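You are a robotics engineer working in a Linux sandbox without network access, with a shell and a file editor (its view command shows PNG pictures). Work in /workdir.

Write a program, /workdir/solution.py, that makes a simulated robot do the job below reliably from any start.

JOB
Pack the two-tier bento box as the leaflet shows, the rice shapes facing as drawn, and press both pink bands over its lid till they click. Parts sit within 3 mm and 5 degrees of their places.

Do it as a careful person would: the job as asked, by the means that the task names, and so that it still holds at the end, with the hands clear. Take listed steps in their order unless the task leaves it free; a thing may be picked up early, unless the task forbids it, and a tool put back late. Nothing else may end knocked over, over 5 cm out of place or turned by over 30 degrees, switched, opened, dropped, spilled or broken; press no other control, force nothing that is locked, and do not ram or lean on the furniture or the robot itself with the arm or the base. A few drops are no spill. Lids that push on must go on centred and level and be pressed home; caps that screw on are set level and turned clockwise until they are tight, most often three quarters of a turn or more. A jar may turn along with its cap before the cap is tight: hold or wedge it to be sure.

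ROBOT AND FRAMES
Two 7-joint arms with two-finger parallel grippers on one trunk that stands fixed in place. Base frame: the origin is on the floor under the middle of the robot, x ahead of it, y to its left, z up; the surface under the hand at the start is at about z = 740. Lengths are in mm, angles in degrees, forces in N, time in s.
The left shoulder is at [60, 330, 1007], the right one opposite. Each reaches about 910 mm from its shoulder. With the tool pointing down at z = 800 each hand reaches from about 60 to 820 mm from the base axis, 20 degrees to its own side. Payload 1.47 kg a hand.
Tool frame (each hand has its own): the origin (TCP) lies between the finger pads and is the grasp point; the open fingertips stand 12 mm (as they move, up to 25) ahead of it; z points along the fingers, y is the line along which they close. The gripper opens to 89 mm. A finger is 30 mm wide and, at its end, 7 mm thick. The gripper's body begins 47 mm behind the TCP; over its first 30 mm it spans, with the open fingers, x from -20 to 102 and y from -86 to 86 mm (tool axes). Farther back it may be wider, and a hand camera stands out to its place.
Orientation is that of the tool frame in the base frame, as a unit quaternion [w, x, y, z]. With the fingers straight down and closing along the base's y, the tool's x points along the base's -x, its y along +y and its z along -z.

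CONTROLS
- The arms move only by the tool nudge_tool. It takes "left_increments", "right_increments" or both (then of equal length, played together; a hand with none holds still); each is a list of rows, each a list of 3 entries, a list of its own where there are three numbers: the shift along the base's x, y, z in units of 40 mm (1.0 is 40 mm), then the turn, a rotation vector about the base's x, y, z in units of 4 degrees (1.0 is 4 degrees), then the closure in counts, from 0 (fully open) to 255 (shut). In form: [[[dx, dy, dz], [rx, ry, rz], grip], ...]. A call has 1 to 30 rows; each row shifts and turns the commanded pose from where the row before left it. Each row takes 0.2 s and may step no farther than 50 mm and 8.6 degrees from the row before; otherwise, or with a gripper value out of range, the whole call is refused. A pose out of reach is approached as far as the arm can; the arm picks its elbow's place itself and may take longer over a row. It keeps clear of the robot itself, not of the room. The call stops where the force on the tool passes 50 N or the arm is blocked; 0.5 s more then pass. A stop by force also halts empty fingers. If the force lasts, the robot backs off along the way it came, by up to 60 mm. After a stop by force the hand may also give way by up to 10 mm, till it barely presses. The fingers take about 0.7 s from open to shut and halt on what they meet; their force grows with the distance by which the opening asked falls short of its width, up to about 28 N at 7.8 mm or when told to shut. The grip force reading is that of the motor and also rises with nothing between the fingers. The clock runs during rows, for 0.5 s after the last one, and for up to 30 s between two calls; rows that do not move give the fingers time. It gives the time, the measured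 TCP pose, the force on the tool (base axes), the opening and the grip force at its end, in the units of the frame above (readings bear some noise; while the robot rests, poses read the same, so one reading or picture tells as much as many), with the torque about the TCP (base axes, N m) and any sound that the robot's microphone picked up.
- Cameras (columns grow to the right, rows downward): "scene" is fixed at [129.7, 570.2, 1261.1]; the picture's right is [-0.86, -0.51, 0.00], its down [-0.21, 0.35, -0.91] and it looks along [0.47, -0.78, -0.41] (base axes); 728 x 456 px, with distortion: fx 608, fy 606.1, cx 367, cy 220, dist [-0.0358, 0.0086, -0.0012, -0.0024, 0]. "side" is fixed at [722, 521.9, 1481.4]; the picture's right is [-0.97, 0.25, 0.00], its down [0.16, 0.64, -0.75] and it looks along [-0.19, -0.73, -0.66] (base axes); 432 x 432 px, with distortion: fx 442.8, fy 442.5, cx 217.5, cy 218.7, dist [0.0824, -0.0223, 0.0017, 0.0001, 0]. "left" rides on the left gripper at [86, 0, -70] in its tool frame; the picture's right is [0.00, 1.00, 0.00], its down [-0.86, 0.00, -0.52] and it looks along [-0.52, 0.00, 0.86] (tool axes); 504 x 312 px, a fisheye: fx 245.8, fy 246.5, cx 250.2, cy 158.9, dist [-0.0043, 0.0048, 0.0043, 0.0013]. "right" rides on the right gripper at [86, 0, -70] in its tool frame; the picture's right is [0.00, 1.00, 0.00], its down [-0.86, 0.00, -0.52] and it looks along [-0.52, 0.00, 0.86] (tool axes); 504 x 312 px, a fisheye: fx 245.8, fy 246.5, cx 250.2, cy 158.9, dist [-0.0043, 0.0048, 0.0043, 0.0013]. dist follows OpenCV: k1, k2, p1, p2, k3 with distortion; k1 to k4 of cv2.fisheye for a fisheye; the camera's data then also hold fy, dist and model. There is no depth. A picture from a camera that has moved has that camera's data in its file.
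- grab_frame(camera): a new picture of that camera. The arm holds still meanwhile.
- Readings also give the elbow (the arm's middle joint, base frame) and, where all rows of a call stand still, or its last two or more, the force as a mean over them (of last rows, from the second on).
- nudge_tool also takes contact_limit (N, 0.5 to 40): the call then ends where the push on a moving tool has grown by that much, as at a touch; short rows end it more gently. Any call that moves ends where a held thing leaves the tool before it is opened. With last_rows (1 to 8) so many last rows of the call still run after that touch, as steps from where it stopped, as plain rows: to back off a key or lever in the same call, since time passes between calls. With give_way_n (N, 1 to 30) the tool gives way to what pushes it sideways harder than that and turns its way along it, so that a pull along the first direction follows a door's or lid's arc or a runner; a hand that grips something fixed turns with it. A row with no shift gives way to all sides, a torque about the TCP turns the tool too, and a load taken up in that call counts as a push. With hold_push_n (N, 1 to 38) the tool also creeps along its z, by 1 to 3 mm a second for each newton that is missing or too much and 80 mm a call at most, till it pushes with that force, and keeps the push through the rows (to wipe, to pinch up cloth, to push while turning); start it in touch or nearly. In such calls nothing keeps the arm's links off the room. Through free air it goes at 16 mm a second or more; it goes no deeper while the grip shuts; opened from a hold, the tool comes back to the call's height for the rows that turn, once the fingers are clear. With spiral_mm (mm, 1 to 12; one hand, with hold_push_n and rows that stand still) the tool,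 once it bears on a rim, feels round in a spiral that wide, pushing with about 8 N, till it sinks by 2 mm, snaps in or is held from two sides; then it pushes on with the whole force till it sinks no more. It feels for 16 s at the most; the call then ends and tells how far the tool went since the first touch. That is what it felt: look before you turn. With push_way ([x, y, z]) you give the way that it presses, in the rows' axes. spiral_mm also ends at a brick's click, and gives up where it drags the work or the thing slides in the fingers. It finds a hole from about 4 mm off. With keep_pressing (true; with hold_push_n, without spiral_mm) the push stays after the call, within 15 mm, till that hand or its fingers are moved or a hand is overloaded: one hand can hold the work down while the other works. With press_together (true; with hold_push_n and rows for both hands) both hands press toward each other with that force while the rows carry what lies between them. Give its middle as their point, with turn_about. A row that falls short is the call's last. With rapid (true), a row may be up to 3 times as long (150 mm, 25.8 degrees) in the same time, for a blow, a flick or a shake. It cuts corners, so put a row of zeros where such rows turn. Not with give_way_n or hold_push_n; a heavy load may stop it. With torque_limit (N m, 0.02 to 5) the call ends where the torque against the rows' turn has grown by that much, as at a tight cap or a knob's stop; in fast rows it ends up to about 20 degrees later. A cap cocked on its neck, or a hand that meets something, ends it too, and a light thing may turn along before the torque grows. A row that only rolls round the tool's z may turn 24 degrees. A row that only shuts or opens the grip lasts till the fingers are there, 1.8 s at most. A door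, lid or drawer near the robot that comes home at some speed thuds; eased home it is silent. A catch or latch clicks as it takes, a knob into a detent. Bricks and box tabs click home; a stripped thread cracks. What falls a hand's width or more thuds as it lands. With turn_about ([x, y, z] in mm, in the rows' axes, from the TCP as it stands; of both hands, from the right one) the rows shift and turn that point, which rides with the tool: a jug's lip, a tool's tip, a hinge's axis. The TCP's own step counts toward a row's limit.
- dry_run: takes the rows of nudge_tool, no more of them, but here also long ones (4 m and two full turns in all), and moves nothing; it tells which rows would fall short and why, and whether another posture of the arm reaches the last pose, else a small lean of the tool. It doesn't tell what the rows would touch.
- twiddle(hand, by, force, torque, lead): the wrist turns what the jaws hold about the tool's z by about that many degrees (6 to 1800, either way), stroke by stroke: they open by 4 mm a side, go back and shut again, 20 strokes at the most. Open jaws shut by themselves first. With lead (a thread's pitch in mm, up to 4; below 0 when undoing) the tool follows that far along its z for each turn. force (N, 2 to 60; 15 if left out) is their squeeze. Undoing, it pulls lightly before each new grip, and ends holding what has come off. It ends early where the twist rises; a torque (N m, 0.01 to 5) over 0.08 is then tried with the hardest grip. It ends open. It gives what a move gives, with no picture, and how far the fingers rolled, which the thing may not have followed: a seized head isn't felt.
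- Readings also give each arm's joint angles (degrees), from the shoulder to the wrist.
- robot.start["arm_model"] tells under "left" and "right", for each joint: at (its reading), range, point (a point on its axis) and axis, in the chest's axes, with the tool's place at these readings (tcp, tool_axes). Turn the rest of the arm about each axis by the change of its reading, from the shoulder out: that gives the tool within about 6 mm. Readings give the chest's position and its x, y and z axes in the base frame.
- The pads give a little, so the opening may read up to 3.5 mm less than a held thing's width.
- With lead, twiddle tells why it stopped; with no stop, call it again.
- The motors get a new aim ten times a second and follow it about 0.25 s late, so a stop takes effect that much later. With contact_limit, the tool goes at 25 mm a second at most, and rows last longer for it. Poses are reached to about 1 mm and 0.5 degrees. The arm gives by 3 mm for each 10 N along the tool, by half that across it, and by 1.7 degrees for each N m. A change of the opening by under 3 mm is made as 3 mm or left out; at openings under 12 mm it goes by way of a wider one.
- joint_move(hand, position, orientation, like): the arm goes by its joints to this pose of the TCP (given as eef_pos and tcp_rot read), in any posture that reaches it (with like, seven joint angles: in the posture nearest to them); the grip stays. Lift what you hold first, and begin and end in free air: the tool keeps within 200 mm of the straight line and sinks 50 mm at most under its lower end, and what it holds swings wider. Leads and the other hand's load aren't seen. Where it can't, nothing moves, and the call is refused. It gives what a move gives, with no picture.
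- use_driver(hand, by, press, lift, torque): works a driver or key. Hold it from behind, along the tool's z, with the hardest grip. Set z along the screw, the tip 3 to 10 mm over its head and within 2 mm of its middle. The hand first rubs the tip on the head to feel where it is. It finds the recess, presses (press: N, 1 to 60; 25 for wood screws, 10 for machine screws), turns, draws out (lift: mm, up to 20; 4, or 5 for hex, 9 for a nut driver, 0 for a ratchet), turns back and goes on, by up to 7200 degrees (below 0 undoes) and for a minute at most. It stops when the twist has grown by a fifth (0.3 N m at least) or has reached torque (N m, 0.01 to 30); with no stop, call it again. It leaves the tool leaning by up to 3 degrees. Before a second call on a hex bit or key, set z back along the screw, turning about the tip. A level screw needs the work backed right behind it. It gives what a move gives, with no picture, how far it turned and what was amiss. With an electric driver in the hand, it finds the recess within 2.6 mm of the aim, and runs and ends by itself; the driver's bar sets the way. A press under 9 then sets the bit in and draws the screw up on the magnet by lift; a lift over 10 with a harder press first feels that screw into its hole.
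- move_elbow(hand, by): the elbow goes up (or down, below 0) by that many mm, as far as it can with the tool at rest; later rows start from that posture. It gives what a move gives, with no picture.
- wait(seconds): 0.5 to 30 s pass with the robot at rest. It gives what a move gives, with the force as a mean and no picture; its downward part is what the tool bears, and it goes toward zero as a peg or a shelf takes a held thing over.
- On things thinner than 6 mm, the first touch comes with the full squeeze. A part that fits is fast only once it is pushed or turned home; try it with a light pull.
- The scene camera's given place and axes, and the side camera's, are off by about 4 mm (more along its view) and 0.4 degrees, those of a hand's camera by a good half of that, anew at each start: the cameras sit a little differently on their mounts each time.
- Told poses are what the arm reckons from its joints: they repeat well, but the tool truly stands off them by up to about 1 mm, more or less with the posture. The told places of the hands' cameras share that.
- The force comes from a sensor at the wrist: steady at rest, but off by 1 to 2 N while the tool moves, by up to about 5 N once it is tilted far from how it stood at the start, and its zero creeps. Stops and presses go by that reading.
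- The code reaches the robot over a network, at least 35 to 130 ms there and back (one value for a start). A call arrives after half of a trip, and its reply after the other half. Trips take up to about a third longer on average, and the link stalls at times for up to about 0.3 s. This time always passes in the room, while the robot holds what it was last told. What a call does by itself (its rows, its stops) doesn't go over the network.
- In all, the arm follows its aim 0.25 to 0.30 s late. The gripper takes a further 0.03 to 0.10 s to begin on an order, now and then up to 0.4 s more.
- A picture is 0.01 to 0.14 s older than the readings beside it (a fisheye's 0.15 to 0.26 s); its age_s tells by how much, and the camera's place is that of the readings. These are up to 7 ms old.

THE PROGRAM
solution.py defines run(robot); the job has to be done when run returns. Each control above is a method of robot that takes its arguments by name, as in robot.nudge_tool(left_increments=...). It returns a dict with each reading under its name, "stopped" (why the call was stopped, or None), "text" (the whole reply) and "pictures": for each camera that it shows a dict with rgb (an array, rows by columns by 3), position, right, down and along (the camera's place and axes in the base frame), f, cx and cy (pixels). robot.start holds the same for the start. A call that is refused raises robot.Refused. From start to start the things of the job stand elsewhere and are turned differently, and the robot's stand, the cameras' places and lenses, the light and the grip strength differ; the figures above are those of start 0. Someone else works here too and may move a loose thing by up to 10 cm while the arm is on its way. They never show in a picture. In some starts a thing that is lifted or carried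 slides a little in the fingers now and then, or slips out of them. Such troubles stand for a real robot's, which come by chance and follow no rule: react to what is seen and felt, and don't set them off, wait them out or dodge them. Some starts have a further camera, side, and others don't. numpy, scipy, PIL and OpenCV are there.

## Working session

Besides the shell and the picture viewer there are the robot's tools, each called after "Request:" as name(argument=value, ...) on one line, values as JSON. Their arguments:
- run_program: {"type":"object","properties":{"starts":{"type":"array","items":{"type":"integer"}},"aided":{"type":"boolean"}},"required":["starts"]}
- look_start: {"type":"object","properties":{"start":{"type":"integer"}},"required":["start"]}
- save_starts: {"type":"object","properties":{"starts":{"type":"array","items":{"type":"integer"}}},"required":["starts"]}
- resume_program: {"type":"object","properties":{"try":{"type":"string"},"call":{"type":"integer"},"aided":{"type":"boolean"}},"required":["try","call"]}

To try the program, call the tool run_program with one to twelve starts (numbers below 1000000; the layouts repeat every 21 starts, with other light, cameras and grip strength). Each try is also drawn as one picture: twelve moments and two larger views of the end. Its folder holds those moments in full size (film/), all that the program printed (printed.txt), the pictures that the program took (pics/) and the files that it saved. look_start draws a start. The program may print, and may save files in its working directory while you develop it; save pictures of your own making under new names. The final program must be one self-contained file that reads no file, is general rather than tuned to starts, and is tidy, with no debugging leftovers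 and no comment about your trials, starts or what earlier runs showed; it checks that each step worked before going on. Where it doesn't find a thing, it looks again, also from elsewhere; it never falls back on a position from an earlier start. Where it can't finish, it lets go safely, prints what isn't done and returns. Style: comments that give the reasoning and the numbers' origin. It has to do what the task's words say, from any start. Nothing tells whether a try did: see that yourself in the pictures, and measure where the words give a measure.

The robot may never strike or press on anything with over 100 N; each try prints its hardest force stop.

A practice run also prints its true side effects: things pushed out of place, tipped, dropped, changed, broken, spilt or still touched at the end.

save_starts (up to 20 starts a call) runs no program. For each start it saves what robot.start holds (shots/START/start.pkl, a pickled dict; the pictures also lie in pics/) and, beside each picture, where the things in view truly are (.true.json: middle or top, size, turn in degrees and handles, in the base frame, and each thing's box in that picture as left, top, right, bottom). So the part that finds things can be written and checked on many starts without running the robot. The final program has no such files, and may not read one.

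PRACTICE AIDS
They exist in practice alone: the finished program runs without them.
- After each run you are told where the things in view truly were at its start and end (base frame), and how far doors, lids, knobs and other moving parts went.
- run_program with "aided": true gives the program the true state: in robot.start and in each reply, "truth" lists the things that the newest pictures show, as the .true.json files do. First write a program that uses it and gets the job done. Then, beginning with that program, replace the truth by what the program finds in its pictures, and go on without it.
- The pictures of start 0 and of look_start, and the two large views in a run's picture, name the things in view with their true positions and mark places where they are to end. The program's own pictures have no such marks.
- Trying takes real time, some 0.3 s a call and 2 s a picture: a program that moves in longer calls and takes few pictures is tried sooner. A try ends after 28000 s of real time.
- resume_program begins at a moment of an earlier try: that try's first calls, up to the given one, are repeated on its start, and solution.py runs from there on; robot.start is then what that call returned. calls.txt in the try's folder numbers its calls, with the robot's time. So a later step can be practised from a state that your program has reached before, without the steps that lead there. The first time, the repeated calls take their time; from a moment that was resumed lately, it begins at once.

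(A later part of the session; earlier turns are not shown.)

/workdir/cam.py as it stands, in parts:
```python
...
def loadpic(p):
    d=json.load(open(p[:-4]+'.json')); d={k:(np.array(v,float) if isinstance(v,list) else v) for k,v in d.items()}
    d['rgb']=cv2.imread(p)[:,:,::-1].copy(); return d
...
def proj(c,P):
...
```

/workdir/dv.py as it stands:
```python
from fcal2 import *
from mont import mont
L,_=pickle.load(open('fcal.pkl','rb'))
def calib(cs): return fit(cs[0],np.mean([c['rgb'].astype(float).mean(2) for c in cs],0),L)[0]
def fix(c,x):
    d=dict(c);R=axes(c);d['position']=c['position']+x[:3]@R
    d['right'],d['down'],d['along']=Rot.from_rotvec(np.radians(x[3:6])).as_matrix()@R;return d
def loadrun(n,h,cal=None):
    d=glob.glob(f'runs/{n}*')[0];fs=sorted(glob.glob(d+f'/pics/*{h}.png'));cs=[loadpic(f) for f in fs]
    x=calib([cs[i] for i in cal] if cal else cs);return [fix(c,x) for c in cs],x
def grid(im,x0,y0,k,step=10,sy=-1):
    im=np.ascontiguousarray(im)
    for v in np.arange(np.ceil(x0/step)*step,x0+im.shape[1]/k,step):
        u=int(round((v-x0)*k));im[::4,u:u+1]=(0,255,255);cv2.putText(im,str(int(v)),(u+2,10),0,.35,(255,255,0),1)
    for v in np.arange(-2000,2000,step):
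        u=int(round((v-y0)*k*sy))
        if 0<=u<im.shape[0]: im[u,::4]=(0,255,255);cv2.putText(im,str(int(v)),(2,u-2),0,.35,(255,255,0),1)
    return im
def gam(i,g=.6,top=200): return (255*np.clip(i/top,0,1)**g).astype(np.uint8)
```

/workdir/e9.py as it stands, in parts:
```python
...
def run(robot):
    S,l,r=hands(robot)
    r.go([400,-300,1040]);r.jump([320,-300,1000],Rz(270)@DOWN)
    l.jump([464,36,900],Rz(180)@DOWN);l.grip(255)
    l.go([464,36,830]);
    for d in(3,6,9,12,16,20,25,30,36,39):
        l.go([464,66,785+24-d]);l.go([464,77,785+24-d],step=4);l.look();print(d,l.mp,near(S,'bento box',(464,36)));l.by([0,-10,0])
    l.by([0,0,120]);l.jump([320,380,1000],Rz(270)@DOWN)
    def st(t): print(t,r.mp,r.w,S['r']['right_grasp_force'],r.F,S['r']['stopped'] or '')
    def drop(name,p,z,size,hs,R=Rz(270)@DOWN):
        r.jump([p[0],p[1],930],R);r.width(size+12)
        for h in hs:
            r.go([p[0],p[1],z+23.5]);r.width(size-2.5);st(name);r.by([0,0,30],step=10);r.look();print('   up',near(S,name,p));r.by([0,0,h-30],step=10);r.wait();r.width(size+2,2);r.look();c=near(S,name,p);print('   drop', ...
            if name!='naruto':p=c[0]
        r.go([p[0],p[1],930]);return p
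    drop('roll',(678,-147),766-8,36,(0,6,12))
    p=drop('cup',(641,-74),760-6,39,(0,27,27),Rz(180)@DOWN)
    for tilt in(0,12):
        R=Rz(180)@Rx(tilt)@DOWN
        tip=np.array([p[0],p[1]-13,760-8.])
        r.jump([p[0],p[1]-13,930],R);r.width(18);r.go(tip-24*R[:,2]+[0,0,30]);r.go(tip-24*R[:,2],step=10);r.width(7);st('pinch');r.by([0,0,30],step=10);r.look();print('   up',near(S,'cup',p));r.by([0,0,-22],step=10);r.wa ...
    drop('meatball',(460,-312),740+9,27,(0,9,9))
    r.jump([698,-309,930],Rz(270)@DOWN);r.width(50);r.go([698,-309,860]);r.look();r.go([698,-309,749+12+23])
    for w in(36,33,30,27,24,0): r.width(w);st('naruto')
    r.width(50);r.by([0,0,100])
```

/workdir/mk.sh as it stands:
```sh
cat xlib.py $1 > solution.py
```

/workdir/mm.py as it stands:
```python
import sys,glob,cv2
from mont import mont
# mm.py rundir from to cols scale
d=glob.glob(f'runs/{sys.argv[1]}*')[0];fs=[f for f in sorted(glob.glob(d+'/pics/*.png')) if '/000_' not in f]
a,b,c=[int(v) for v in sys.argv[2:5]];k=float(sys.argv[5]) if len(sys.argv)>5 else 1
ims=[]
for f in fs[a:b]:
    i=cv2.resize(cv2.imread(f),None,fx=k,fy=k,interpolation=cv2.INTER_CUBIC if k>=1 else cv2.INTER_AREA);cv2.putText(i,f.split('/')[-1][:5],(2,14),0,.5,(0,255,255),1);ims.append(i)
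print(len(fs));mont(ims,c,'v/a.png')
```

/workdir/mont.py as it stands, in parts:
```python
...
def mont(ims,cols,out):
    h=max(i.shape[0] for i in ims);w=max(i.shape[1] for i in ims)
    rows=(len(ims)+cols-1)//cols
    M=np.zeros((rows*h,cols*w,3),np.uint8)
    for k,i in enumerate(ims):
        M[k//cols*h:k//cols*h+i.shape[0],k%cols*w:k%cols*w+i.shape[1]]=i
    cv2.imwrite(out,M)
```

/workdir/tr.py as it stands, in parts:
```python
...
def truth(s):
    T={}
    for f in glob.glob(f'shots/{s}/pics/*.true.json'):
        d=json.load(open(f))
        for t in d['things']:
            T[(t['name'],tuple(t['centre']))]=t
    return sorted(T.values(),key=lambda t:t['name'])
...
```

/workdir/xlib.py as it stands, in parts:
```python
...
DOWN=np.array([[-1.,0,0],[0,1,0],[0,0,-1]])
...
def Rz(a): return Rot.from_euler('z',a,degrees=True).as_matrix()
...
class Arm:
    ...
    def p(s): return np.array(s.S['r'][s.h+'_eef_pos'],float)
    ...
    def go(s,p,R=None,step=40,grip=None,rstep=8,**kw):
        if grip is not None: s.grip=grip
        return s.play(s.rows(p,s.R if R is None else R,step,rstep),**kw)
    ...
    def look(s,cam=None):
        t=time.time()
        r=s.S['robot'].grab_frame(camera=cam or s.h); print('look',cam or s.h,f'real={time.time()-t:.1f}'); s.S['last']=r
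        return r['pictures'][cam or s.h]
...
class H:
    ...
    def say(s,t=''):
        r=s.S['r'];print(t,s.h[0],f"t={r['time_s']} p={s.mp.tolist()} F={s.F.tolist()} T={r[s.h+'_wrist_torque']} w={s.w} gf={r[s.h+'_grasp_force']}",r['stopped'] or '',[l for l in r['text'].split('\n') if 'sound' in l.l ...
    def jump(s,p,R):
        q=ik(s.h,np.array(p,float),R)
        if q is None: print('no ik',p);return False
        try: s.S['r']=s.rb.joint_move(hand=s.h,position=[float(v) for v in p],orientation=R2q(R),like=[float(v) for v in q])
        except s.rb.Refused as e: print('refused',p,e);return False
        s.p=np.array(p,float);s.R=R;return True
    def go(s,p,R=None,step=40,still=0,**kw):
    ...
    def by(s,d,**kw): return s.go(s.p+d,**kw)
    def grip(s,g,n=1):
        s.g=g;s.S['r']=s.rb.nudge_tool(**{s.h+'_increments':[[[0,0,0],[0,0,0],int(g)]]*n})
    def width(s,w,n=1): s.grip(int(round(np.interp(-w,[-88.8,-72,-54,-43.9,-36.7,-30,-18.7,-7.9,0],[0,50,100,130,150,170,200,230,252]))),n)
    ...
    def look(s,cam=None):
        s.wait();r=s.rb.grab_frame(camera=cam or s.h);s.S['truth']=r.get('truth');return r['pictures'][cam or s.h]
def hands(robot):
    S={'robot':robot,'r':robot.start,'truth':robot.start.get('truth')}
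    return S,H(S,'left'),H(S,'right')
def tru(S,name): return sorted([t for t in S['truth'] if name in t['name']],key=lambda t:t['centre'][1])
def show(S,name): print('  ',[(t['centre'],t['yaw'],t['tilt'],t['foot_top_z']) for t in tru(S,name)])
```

```bash
cd /workdir
cat e6.py; cat tr.py; cat mont.py; ls runs/010_start3/pics | head -40 | tr '\n' ' '; cat > t.py <<'E'
from dv import *
ims=[]
for s in range(21):
    c=loadpic(f'shots/{s}/pics/000_scene.png') if os.path.exists(f'shots/{s}/pics/000_scene.png') else None
    ims.append(cv2.resize(c['rgb'][:,:,::-1],None,fx=.68,fy=.68,interpolation=cv2.INTER_AREA));cv2.putText(ims[-1],str(s),(2,14),0,.5,(0,255,255),1)
mont(ims,4,'v/a.png')
E
sed -i '1a import os' t.py; ls shots/0 shots/0/pics; python t.py
```

```text
def run(robot):
    S,L,Rr=setup(robot)
    def J(A,p,yaw,tilt=0,look=True):
        R=Rz(yaw)@Ry(-tilt)@DOWN;q=ik(A.h,np.array(p,float),R)
        if q is None: print('no ik',p);return
        try: S['r']=robot.joint_move(hand=A.h,position=[float(v) for v in p],orientation=R2q(R),like=[float(v) for v in q])
        except robot.Refused as e: print('ref',p,e);return
        if S['r']['stopped']: print(p,S['r']['stopped'])
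        if look: robot.wait(seconds=.5);robot.grab_frame(camera=A.h)
    S['r']=robot.nudge_tool(right_increments=Rr.rows([400,-300,1040],Rr.R))
    J(Rr,[320,-300,1000],270,look=False)
    J(L,[430,60,990],90)
    J(L,[690,190,970],90)
    J(L,[690,170,970],270)
    J(L,[430,120,990],270)
    J(L,[320,380,1000],270,look=False)
    J(Rr,[430,-340,990],270)
    J(Rr,[430,-130,990],270)
    J(Rr,[640,-90,970],270)
    J(Rr,[720,-280,960],270)
    J(Rr,[600,-380,960],270)
    J(Rr,[720,-340,960],25,8)
    J(Rr,[690,-140,970],40,5)
    J(Rr,[540,-250,990],90)
    J(Rr,[400,-300,990],30)
import json,glob,sys
def truth(s):
    T={}
    for f in glob.glob(f'shots/{s}/pics/*.true.json'):
        d=json.load(open(f))
        for t in d['things']:
            T[(t['name'],tuple(t['centre']))]=t
    return sorted(T.values(),key=lambda t:t['name'])
if __name__=='__main__':
  for s in sys.argv[1:]:
    print('--',s)
    for t in truth(s): print('  ',t['name'],t['centre'],t['size'],t['yaw'],t['tilt'],t['foot_top_z'],{k:v for k,v in t.items() if k not in('name','centre','size','yaw','tilt','foot_top_z','box')})
import sys,cv2,numpy as np
def mont(ims,cols,out):
    h=max(i.shape[0] for i in ims);w=max(i.shape[1] for i in ims)
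    rows=(len(ims)+cols-1)//cols
    M=np.zeros((rows*h,cols*w,3),np.uint8)
    for k,i in enumerate(ims):
        M[k//cols*h:k//cols*h+i.shape[0],k%cols*w:k%cols*w+i.shape[1]]=i
    cv2.imwrite(out,M)
000_left.json 000_left.png 000_right.json 000_right.png 000_scene.json 000_scene.png 000_side.json 000_side.png 006_left.json 006_left.png 009_left.json 009_left.png 013_left.json 013_left.png 016_left.json 016_left.png 021_right.json 021_right.png 025_right.json 025_right.png 028_right.json 028_right.png 032_right.json 032_right.png 035_right.json 035_right.png 039_right.json 039_right.png 042_right.json 042_right.png 046_right.json 046_right.png 049_right.json 049_right.png shots/0:
pics
start.pkl

shots/0/pics:
000_left.json
000_left.png
000_left.true.json
000_right.json
000_right.png
000_right.true.json
000_scene.json
000_scene.png
000_scene.true.json
000_side.json
000_side.png
000_side.true.json
```

View /workdir/v/a.png

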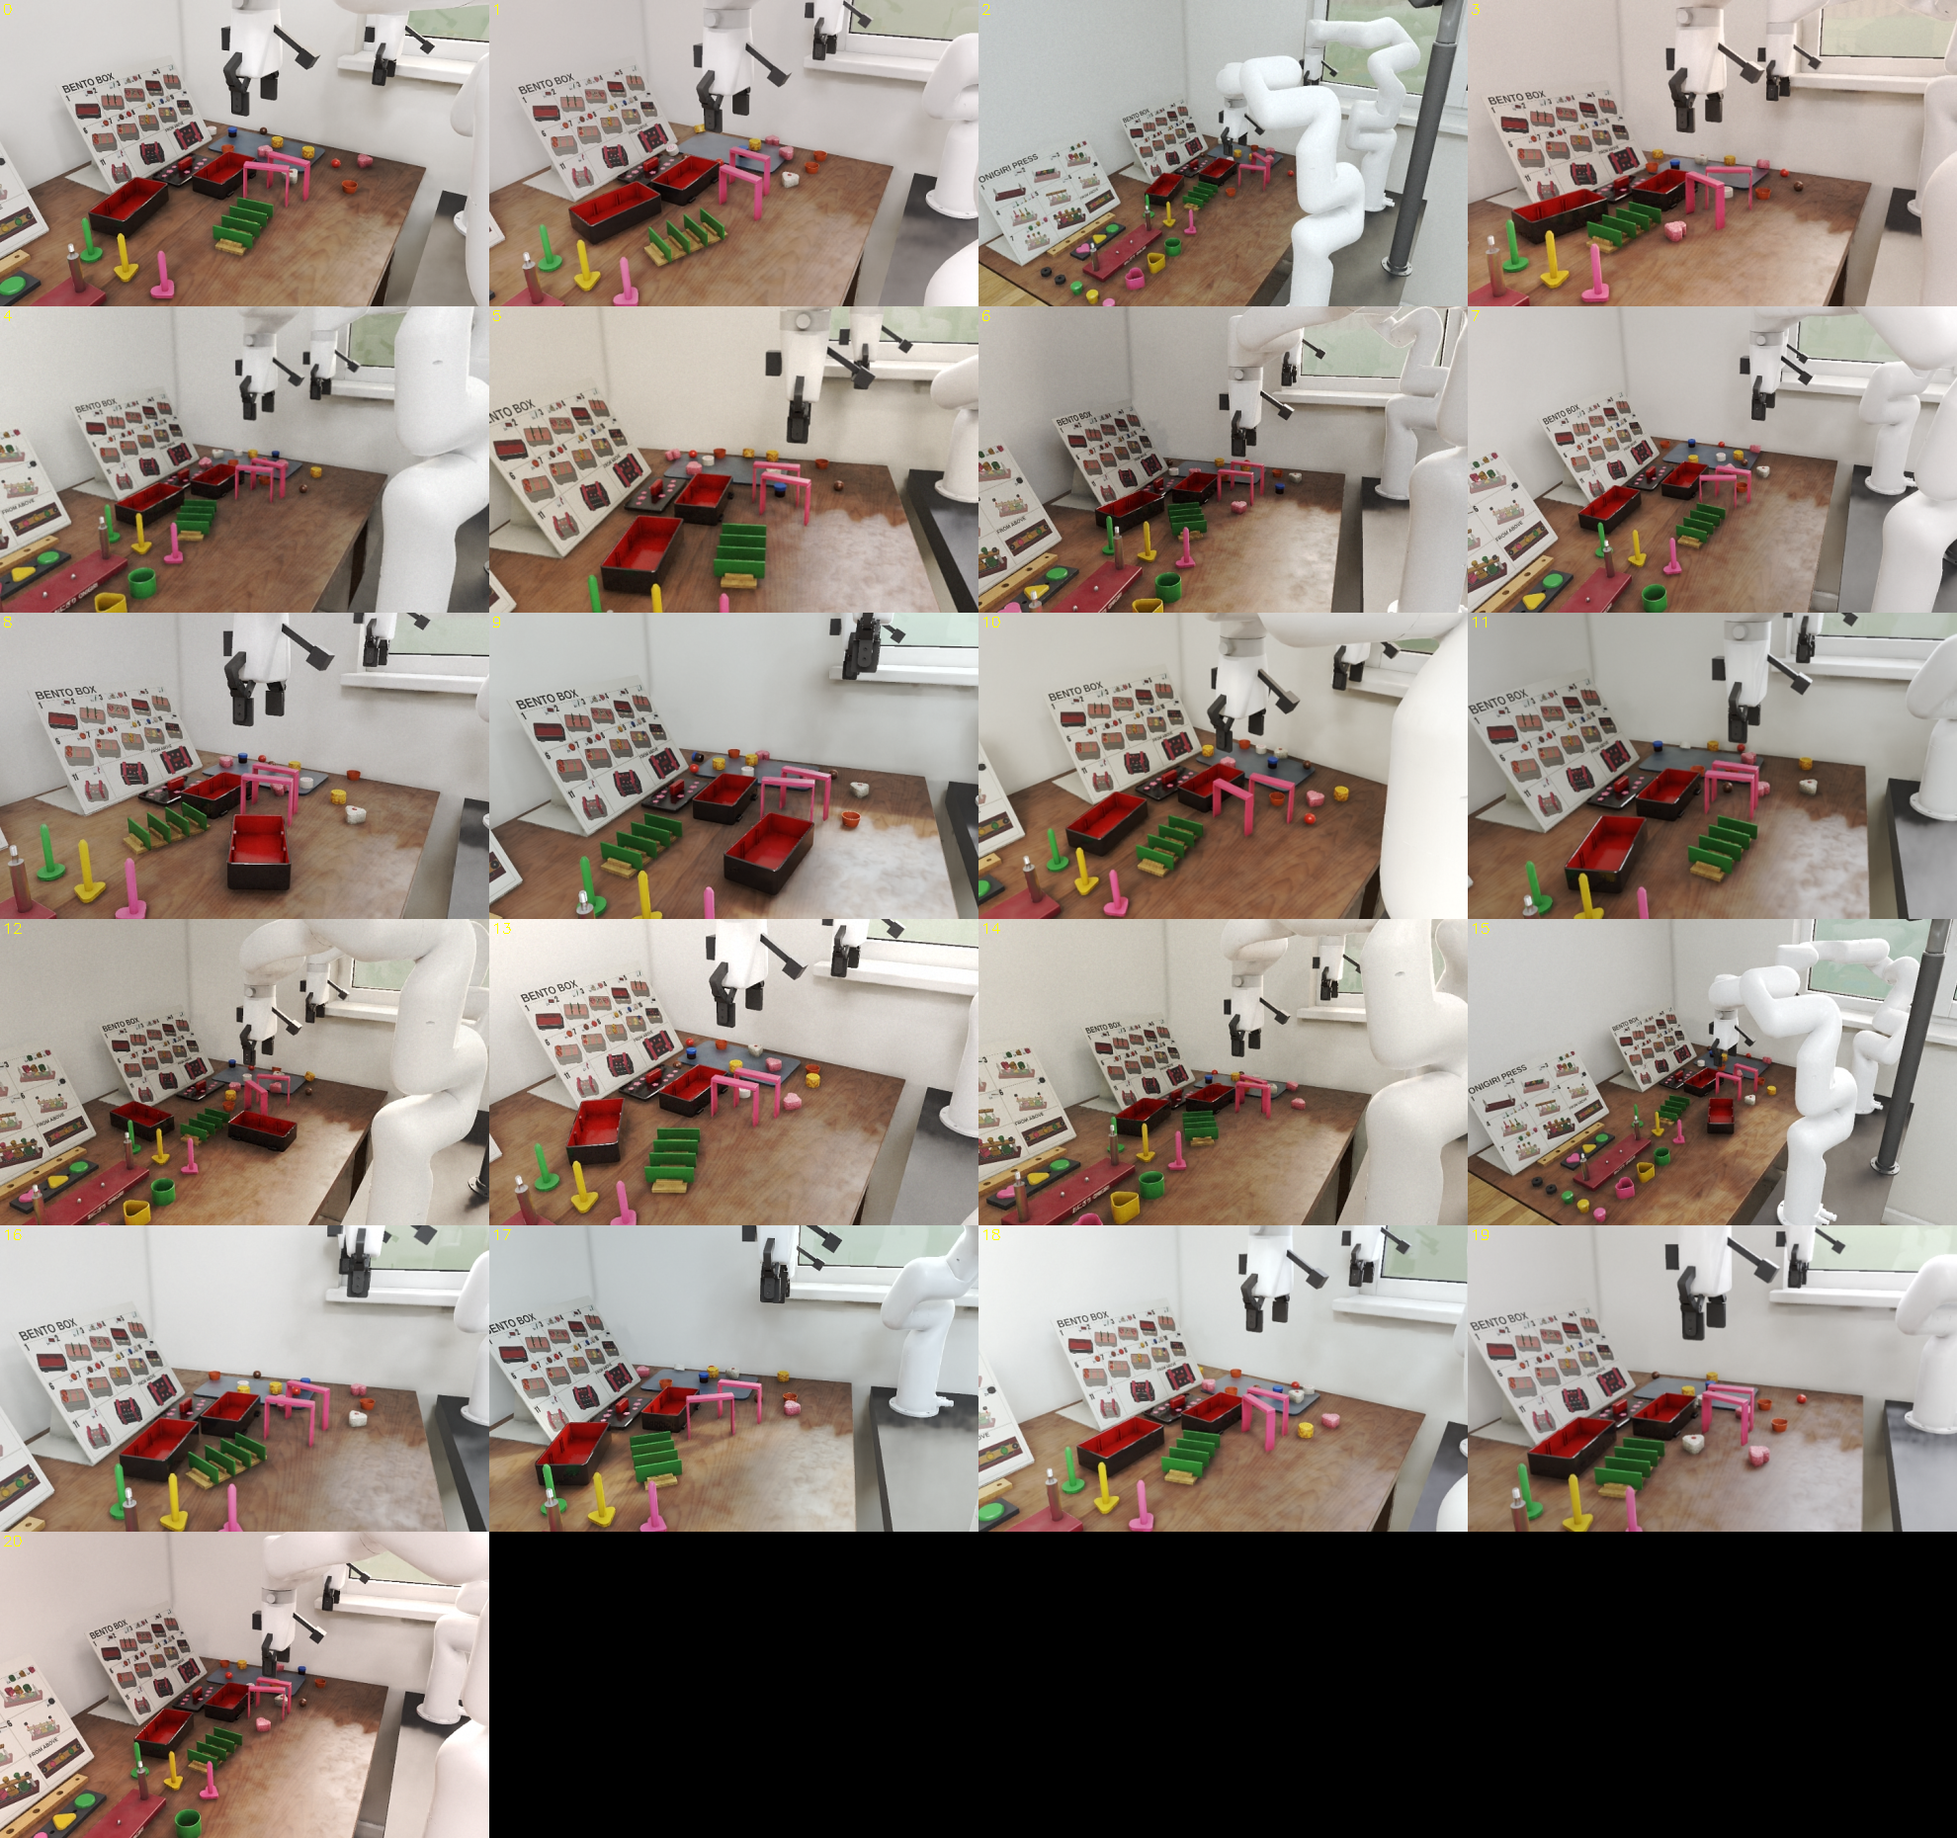

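```bash
cd /workdir; cat > t.py <<'E'
from tr import *
for s in range(21):
    T=truth(s);o=f'{s:2d}'
    for n in('bento box','upper','lid'):
        t=[t for t in T if n in t['name']]
        o+=' %s%s,%d'%(n[-3:],tuple(int(v) for v in t[0]['centre'][:2]),t[0]['yaw']) if t else ' ?'
    d=[t for t in T if 'divider' in t['name']]
    o+=' rack(%d,%d),%d'%(sum(t['centre'][0] for t in d)/len(d),sum(t['centre'][1] for t in d)/len(d),d[0]['yaw'])
    o+=' '+' '.join(f"{t['name'].split()[-1][:4]}:{t['tilt']}" for t in T if t['tilt']>1)
    print(o.replace(', ',','))
E
python t.py
cat > e17.py <<'E'
def run(robot):
    S,l,r=hands(robot);b=tru(S,'bento box')[0]['centre']
    r.go([400,-300,1040]);l.jump([320,380,1000],Rz(270)@DOWN)
    R=Rz(180)@DOWN;r.jump([b[0],b[1]+85,980],R);r.width(22);r.go([b[0],b[1]+85,785-15+24.5]);r.grip(255);r.say()
    r.by([0,0,130]);r.go([350,-50+85,r.p[2]]);r.look();r.by([0,0,-120]);r.by([0,0,-15],step=3,contact_limit=4);r.say();r.width(22);r.by([0,0,150]);r.look();show(S,'bento box')
E
sh mk.sh e17.py
```

```text
 0 box(670,-225),-90 per(762,23),99 lid(794,-211),-90 rack(512,-59),-82 
 1 box(672,-107),-90 per(717,97),75 lid(800,-125),-92 rack(538,92),-116 meat:175 roll:23
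 2 box(669,-218),-88 per(766,21),104 lid(800,-225),-92 rack(627,-21),-84 meat:76
 3 box(676,-135),-87 per(780,110),76 lid(801,-112),-91 rack(634,78),-93 onig:24
 4 box(670,-125),-90 per(733,114),-91 lid(792,-111),-91 rack(589,114),-67 onig:20
 5 box(675,-132),-90 per(717,110),-86 lid(804,-152),-91 rack(551,64),-83 onig:20 roll:30
 6 box(667,-130),-92 per(771,99),-105 lid(800,-125),-92 rack(609,94),-60 toma:106
 7 box(673,-123),-91 per(799,117),-92 lid(804,-128),-89 rack(534,93),-94 onig:20 onig:20
 8 box(670,-125),-90 per(459,60),-60 lid(794,-114),-92 rack(657,67),-109 onig:16 cup:21
 9 box(670,-125),-90 per(512,61),81 lid(800,-125),-92 rack(741,107),-95 
10 box(665,-146),-89 per(737,129),-76 lid(785,-108),-90 rack(581,90),-77 
11 box(670,-175),-90 per(676,81),-78 lid(800,-175),-92 rack(486,-12),-99 toma:176
12 box(464,36),-180 per(789,164),175 lid(801,-148),-91 rack(620,85),-90 roll:24 cup:20
13 box(670,-125),-90 per(740,123),-52 lid(800,-125),-92 rack(558,108),-61 meat:104
14 box(674,-228),-90 per(766,6),100 lid(798,-209),-89 rack(591,-15),-54 toma:63 onig:18 cup:28
15 box(672,-156),-94 per(476,41),-61 lid(798,-147),-91 rack(660,85),-79 onig:21 onig:18 meat:76
16 box(673,-120),-91 per(747,95),93 lid(800,-125),-92 rack(609,87),-119 onig:22
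17 box(670,-128),-88 per(771,129),-75 lid(797,-101),-88 rack(614,97),-57 
18 box(670,-125),-90 per(739,129),-88 lid(795,-120),-93 rack(595,65),-71 toma:3
19 box(670,-125),-90 per(768,92),-84 lid(800,-125),-92 rack(631,105),-83 
20 box(670,-125),-90 per(748,120),-83 lid(791,-131),-88 rack(593,127),-96 onig:20
```

Request:
run_program(starts=[0], aided=true)

```text
start 0: the program ran to its end; ended at 30 s after 16 calls; force stops 0; side effects: none; picture: runs/022_start0/film.png
truly, at the start (base frame, mm): bento box middle [670.0, -225.0, 763.0], turned -90.0 degrees; upper bento tier middle [762.0, 23.0, 766.0], turned 99.0 degrees; bento lid middle [794.0, -211.0, 760.0], turned -90.0 degrees; green divider middle [504.0, 0.0, 764.0], turned -82.0 degrees; green divider middle [509.0, -39.0, 764.0], turned -82.0 degrees; green divider middle [515.0, -79.0, 764.0], turned -82.0 degrees; green divider middle [520.0, -119.0, 764.0], turned -82.0 degrees; heart onigiri middle [647.0, -405.0, 762.0], turned 13.0 degrees; heart onigiri middle [379.0, -505.0, 753.0], turned -75.0 degrees; triangle onigiri middle [527.0, -314.0, 753.0], turned -70.0 degrees; orange food cup middle [371.0, -341.0, 750.0], turned 97.0 degrees; omelette roll middle [649.0, -483.0, 762.0], turned -76.0 degrees; orange food cup middle [752.0, -361.0, 759.0], turned -114.0 degrees; omelette roll middle [536.0, -462.0, 762.0], turned -120.0 degrees; cherry tomato middle [447.0, -453.0, 752.0], turned -81.0 degrees; meatball middle [743.0, -566.0, 752.0], turned -60.0 degrees
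truly, at the end (base frame, mm): bento box middle [350.0, -49.0, 763.0], turned -90.0 degrees; upper bento tier middle [762.0, 23.0, 766.0], turned 99.0 degrees; bento lid middle [794.0, -211.0, 760.0], turned -90.0 degrees; green divider middle [504.0, 0.0, 764.0], turned -82.0 degrees; green divider middle [509.0, -39.0, 764.0], turned -82.0 degrees; green divider middle [515.0, -79.0, 764.0], turned -82.0 degrees; green divider middle [520.0, -119.0, 764.0], turned -82.0 degrees; heart onigiri middle [647.0, -405.0, 762.0], turned 13.0 degrees; heart onigiri middle [379.0, -505.0, 753.0], turned -75.0 degrees; triangle onigiri middle [527.0, -314.0, 753.0], turned -70.0 degrees; orange food cup middle [371.0, -341.0, 750.0], turned 97.0 degrees; omelette roll middle [649.0, -483.0, 762.0], turned -76.0 degrees; orange food cup middle [752.0, -361.0, 759.0], turned -114.0 degrees; omelette roll middle [536.0, -462.0, 762.0], turned -120.0 degrees; cherry tomato middle [447.0, -453.0, 752.0], turned -81.0 degrees; meatball middle [743.0, -566.0, 752.0], turned -60.0 degrees
 r t=17.8 p=[669.8, -139.9, 795.5] F=[0.2, 0.0, 1.7] T=[0.01, -0.12, 0.05] w=4.1 gf=26.2  
 r t=26.3 p=[350.7, 35.7, 795.5] F=[-0.1, 0.3, 0.4] T=[0.01, -0.14, 0.04] w=4.1 gf=25.5 stopped in row 5 (right hand): the force on the tool changed by as much as was asked; the commanded pose now lies on the row's line, as far along as the tool got 
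   [([350.0, -49.0, 763.0], -90.0, 0, [740.0, 785.0])]
```

```bash
cd /workdir
cat fcal2.py; cat > ds.py <<'E'
from dv import *
import os
from tr import truth
def build():
    D={}
    for s in range(21):
        d=[p for p in glob.glob(f'runs/0[01][019]_start{s}') if p[5:8] in('009','010','011')][-1];V=[]
        for h in('left','right'):
            cs=[loadpic(f) for f in sorted(glob.glob(d+f'/pics/*{h}.png'))]
            x=calib(cs);V+=[dict(fix(c,x),hand=h) for c in cs]
        D[s]=dict(views=V,truth=truth(s),raw=d)
    pickle.dump(D,open('ds.pkl','wb'))
if not os.path.exists('ds.pkl'): build()
D=pickle.load(open('ds.pkl','rb'))
def ortho(V,z,x0=230,x1=1000,y0=-620,y1=330,k=1):
    g=np.mgrid[x1:x0:-1/k,y1:y0:-1/k];P=np.stack([g[0],g[1],0*g[0]+z],-1);acc=0;W=0
    for c in V:
        m=proj(c,P).astype(np.float32);im=cv2.remap(c['rgb'],m[...,0],m[...,1],cv2.INTER_LINEAR).astype(float)
        d=P-c['position'];cs=-d[...,2]/np.linalg.norm(d,axis=-1)
        ok=(m[...,0]>20)&(m[...,0]<484)&(m[...,1]>2)&((m[...,1]<190)|((abs(m[...,0]-250)<70)&(m[...,1]<280)))
        w=ok*cs**40+1e-30*ok;acc=acc+im*w[...,None];W=W+w
    return (acc/(W[...,None]+1e-60)).astype(np.uint8)
E
cat > t.py <<'E'
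from ds import *
ims=[]
for s in (0,2,3,8,12,18):
    o=ortho(D[s]['views'],750,k=.85)[:,:,::-1].copy();cv2.putText(o,str(s),(2,14),0,.5,(0,255,255),1);ims.append(o)
mont(ims,3,'v/a.png')
E
time python t.py
```

```text
from cam import *
from scipy.spatial.transform import Rotation as Rot
from scipy.optimize import least_squares
from scipy.ndimage import map_coordinates
import glob,pickle,os
def rundir(s): return [d for d in glob.glob(f'runs/0*_start{s}') if d[5:8] in('009','010','011')][0]
A=np.arcsin(0.5174)
R0=np.array([[0,1.,0],[-np.cos(A),0,-np.sin(A)],[-np.sin(A),0,np.cos(A)]])
def toolcam(c,x):
    d=dict(c);d['position']=np.array([86,0,-70])+x[:3]@R0
    d['right'],d['down'],d['along']=Rot.from_rotvec(np.radians(x[3:6])).as_matrix()@R0
    return d
L0=np.array([[(-11,44.4,12.5),(9,44.4,12.5)],[(-15,44.4,7),(-15,44.4,-18)],[(15,51.4,9),(15,51.4,1)],[(15,51.4,-7),(15,51.4,-19)],[(15,50,12),(15,47.8,12)]],float)
NP=[20,24,10,14,5]
def lines(L):
    P=[];T=[];S=[]
    for s in(-1,1):
      for (a,b),n in zip(L*[1,s,1],NP):
        t=np.linspace(0,1,n)[:,None]
        P.append(a+(b-a)*t);T.append(np.tile((b-a)/np.linalg.norm(b-a),(n,1)));S.append(np.full(n,s))
    return np.vstack(P),np.vstack(T),np.concatenate(S)
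def measure(c,gray,x,L,sr):
    d=toolcam(c,x);P,T,S=lines(L);u=proj(d,P);t=proj(d,P+T*.5)-u;t/=np.linalg.norm(t,axis=1)[:,None]
    n=np.c_[-t[:,1],t[:,0]]
    ctr=proj(d,np.c_[0*S+5,S*47,0*S-5.]);n*=np.sign(((u-ctr)*n).sum(1))[:,None]
    s=np.arange(-sr-1,sr+1.01,.25);q=u[:,None]+n[:,None]*s[:,None]
    pr=map_coordinates(gray,[q[...,1],q[...,0]],order=3);gr=pr[:,6:]-pr[:,:-6];s=s[3:-3]
    k=np.clip(gr.argmax(1),1,len(s)-2);i=np.arange(len(k));a,b,cc=gr[i,k-1],gr[i,k],gr[i,k+1]
    off=s[k]+.25*np.clip((a-cc)/(2*(a-2*b+cc)-1e-9),-1,1)
    return u+n*off[:,None],n
def resid(c,x,L,m):
    return ((proj(toolcam(c,x),lines(L)[0])-m[0])*m[1]).sum(1)
def fit(c,gray,L,sr=.25):
    x=np.zeros(6)
    for r in (14,6,3,2):
        m=measure(c,gray,x,L,r)
        x=least_squares(lambda x:np.r_[resid(c,x,L,m),x[:3]/2.5*.6,x[3:]/sr*.6],x,loss='soft_l1',f_scale=.5).x
    return x,m
def data():
    D=[]
    for s in range(21):
        for h in('left','right'):
            cs=[loadpic(f) for f in sorted(glob.glob(rundir(s)+f'/pics/*{h}.png'))]
            D.append((cs[0],np.mean([c['rgb'].astype(float).mean(2) for c in cs],0)))
    return D
if __name__=='__main__':
    np.set_printoptions(precision=2,suppress=True,linewidth=200)
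    D=data();L=L0.copy()
    for it in range(6):
        F=[fit(c,gr,L,.25 if it>1 else .05) for c,gr in D]
        X=np.array([f[0] for f in F]);mu=X.mean(0);mu[[0,4,5]]=0
        r=lambda v:np.concatenate([resid(c,f[0]-mu,L0+v.reshape(L0.shape),f[1]) for (c,_),f in zip(D,F)]+[(v.reshape(L0.shape)*[1,3,1]).ravel()*.5])
        v=least_squares(r,(L-L0).ravel(),loss='soft_l1',f_scale=.5).x;L=L0+v.reshape(L0.shape)
        print(X.mean(0),X.std(0),np.median(np.abs(r(v))))
    print(L.round(2).tolist());print(X[:16])
    e=np.array([resid(c,f[0],L,f[1]) for (c,_),f in zip(D,F)]);print(np.median(e,0)[:73]);print(np.median(np.abs(e),1))
    pickle.dump((L,X),open('fcal.pkl','wb'))
real	0m9.188s
user	0m11.833s
sys	0m1.246s
```

View /workdir/v/a.png

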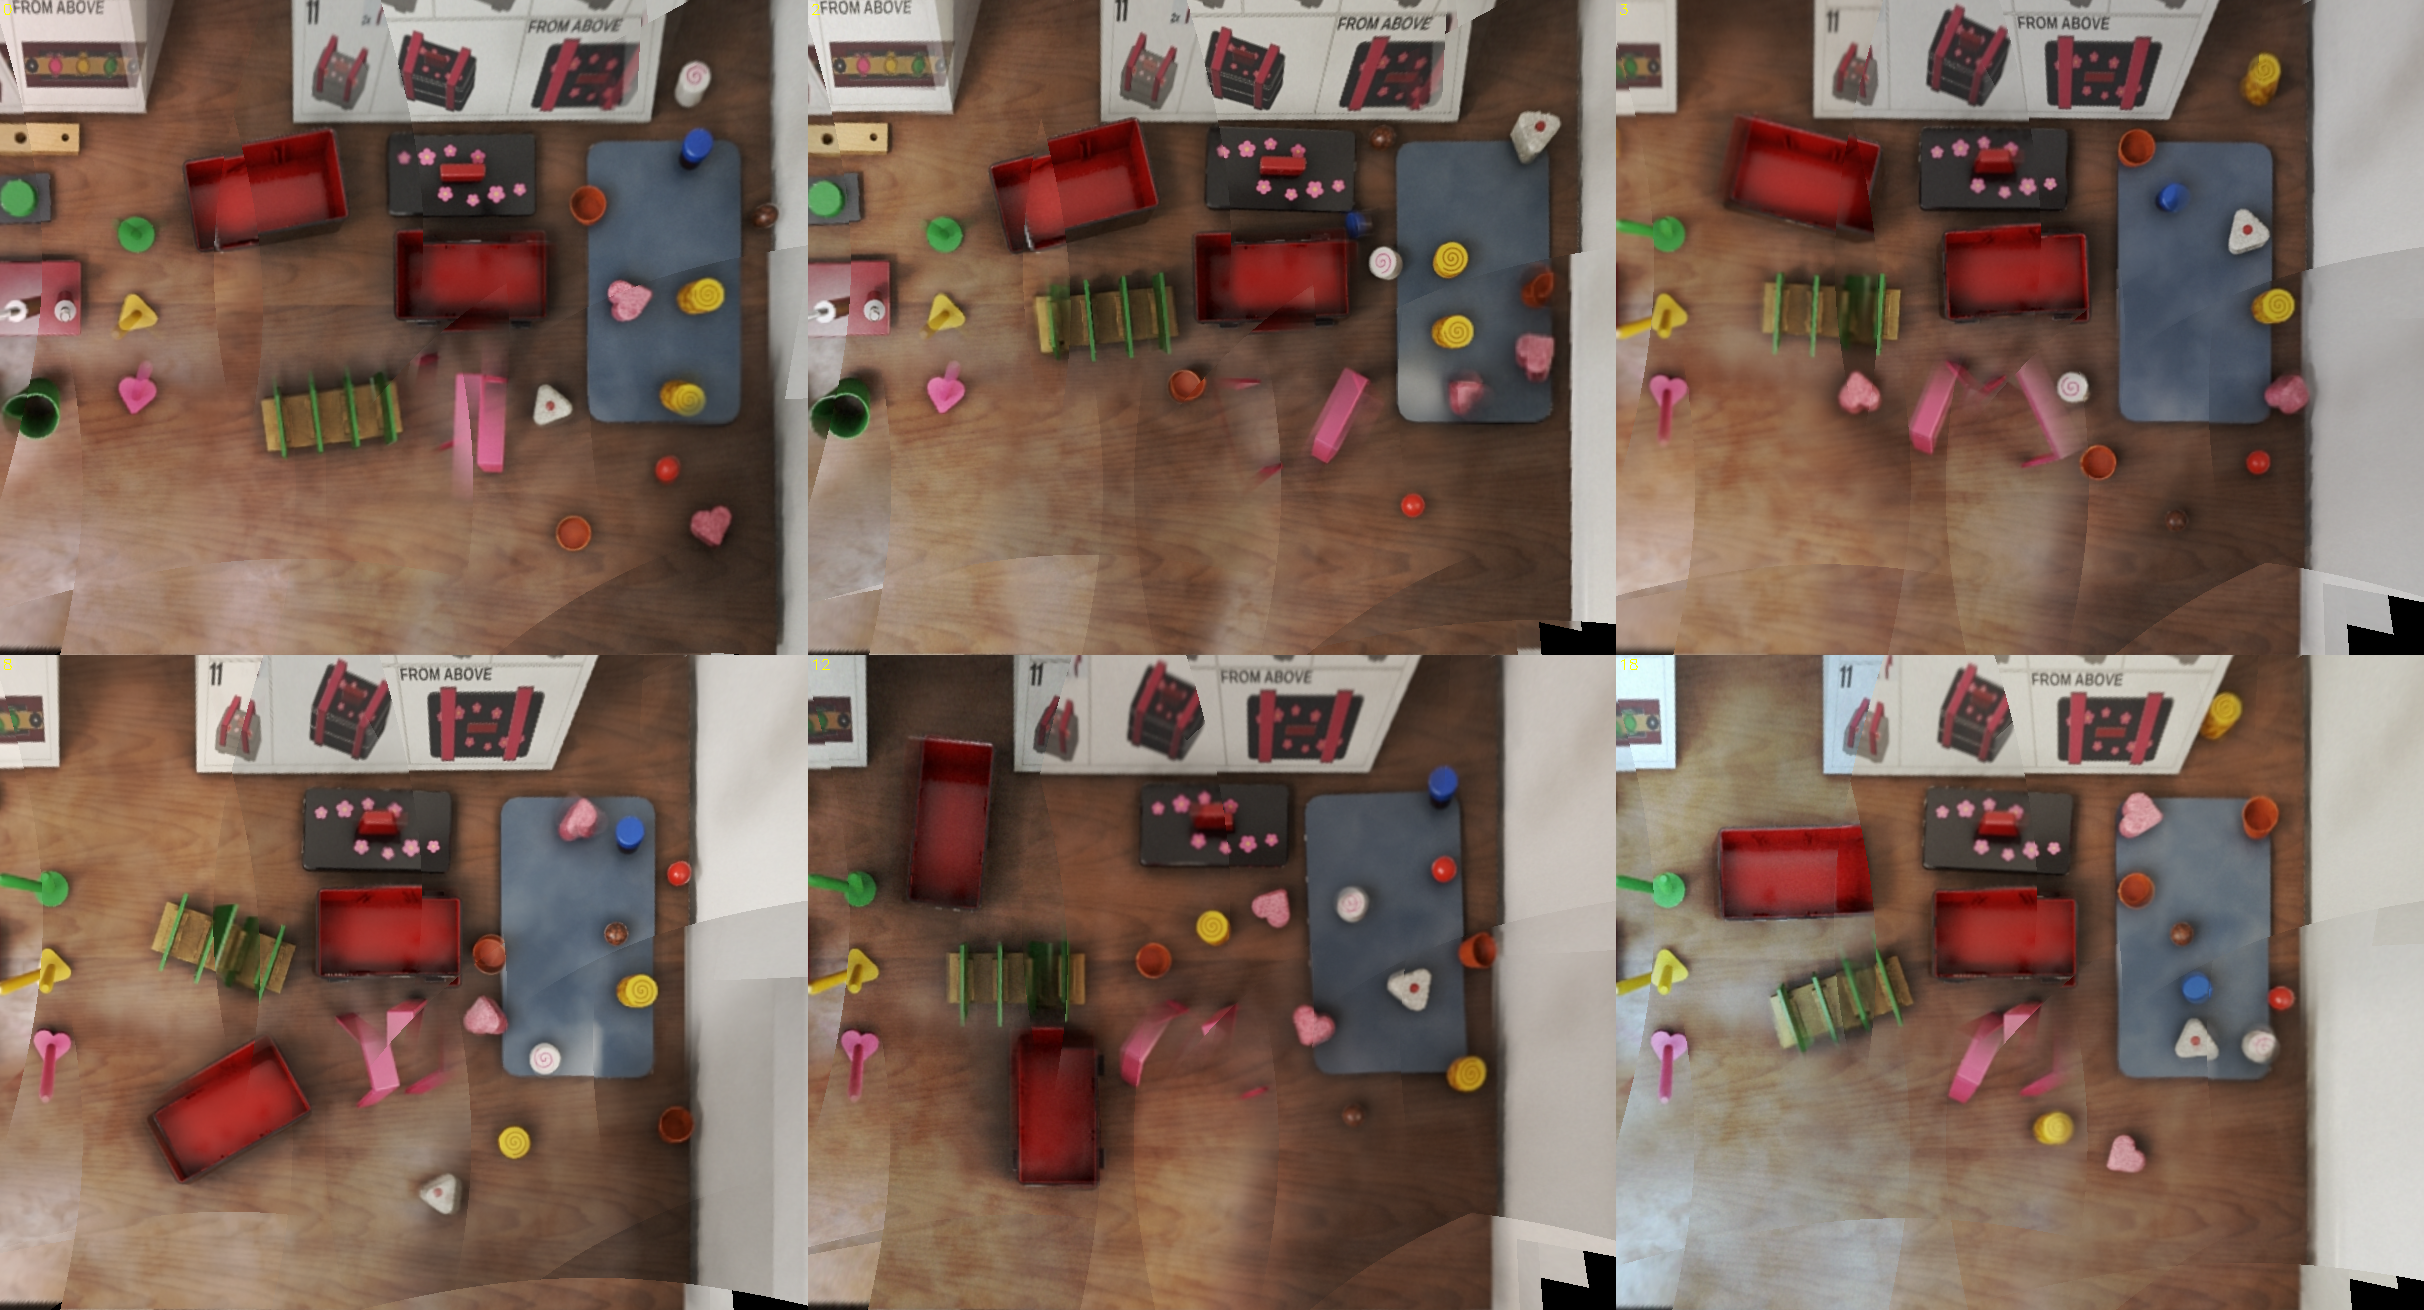

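```bash
cd /workdir; python tr.py 18 0 | grep -v -e divider -e bento | cut -c1-110; python mm.py 006 0 12 4 1
```

```text
-- 18
   cherry tomato [599.0, -452.0, 752.0] [27.0, 27.0, 24.0] 45.0 3 [739.0, 765.0] {}
   heart onigiri [808.0, -285.0, 762.0] [45.0, 41.0, 26.0] -10.0 0 [749.0, 775.0] {}
   heart onigiri [412.0, -267.0, 753.0] [45.0, 41.0, 26.0] -146.0 0 [740.0, 767.0] {}
   meatball [672.0, -337.0, 761.0] [27.0, 27.0, 25.0] 9.0 0 [749.0, 774.0] {}
   omelette roll [445.0, -184.0, 753.0] [36.0, 36.0, 26.0] 148.0 0 [740.0, 766.0] {}
   omelette roll [929.0, -379.0, 753.0] [36.0, 36.0, 26.0] -167.0 0 [740.0, 766.0] {}
   orange food cup [724.0, -278.0, 759.0] [39.0, 39.0, 20.0] -39.0 0 [749.0, 769.0] {}
   orange food cup [803.0, -425.0, 759.0] [39.0, 39.0, 20.0] 95.0 0 [749.0, 769.0] {}
   triangle onigiri [551.0, -349.0, 762.0] [45.0, 41.0, 26.0] -85.0 0 [749.0, 775.0] {}
-- 0
   cherry tomato [447.0, -453.0, 752.0] [27.0, 27.0, 24.0] -81.0 0 [740.0, 764.0] {}
   heart onigiri [647.0, -405.0, 762.0] [45.0, 41.0, 26.0] 13.0 0 [749.0, 776.0] {}
   heart onigiri [379.0, -505.0, 753.0] [45.0, 41.0, 26.0] -75.0 0 [740.0, 767.0] {}
   meatball [743.0, -566.0, 752.0] [27.0, 27.0, 25.0] -60.0 0 [740.0, 765.0] {}
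   omelette roll [649.0, -483.0, 762.0] [36.0, 36.0, 26.0] -76.0 0 [749.0, 775.0] {}
   omelette roll [536.0, -462.0, 762.0] [36.0, 36.0, 26.0] -120.0 0 [749.0, 775.0] {}
   orange food cup [371.0, -341.0, 750.0] [39.0, 39.0, 20.0] 97.0 0 [740.0, 760.0] {}
   orange food cup [752.0, -361.0, 759.0] [39.0, 39.0, 20.0] -114.0 0 [749.0, 769.0] {}
   triangle onigiri [527.0, -314.0, 753.0] [45.0, 41.0, 26.0] -70.0 0 [740.0, 766.0] {}
16
```

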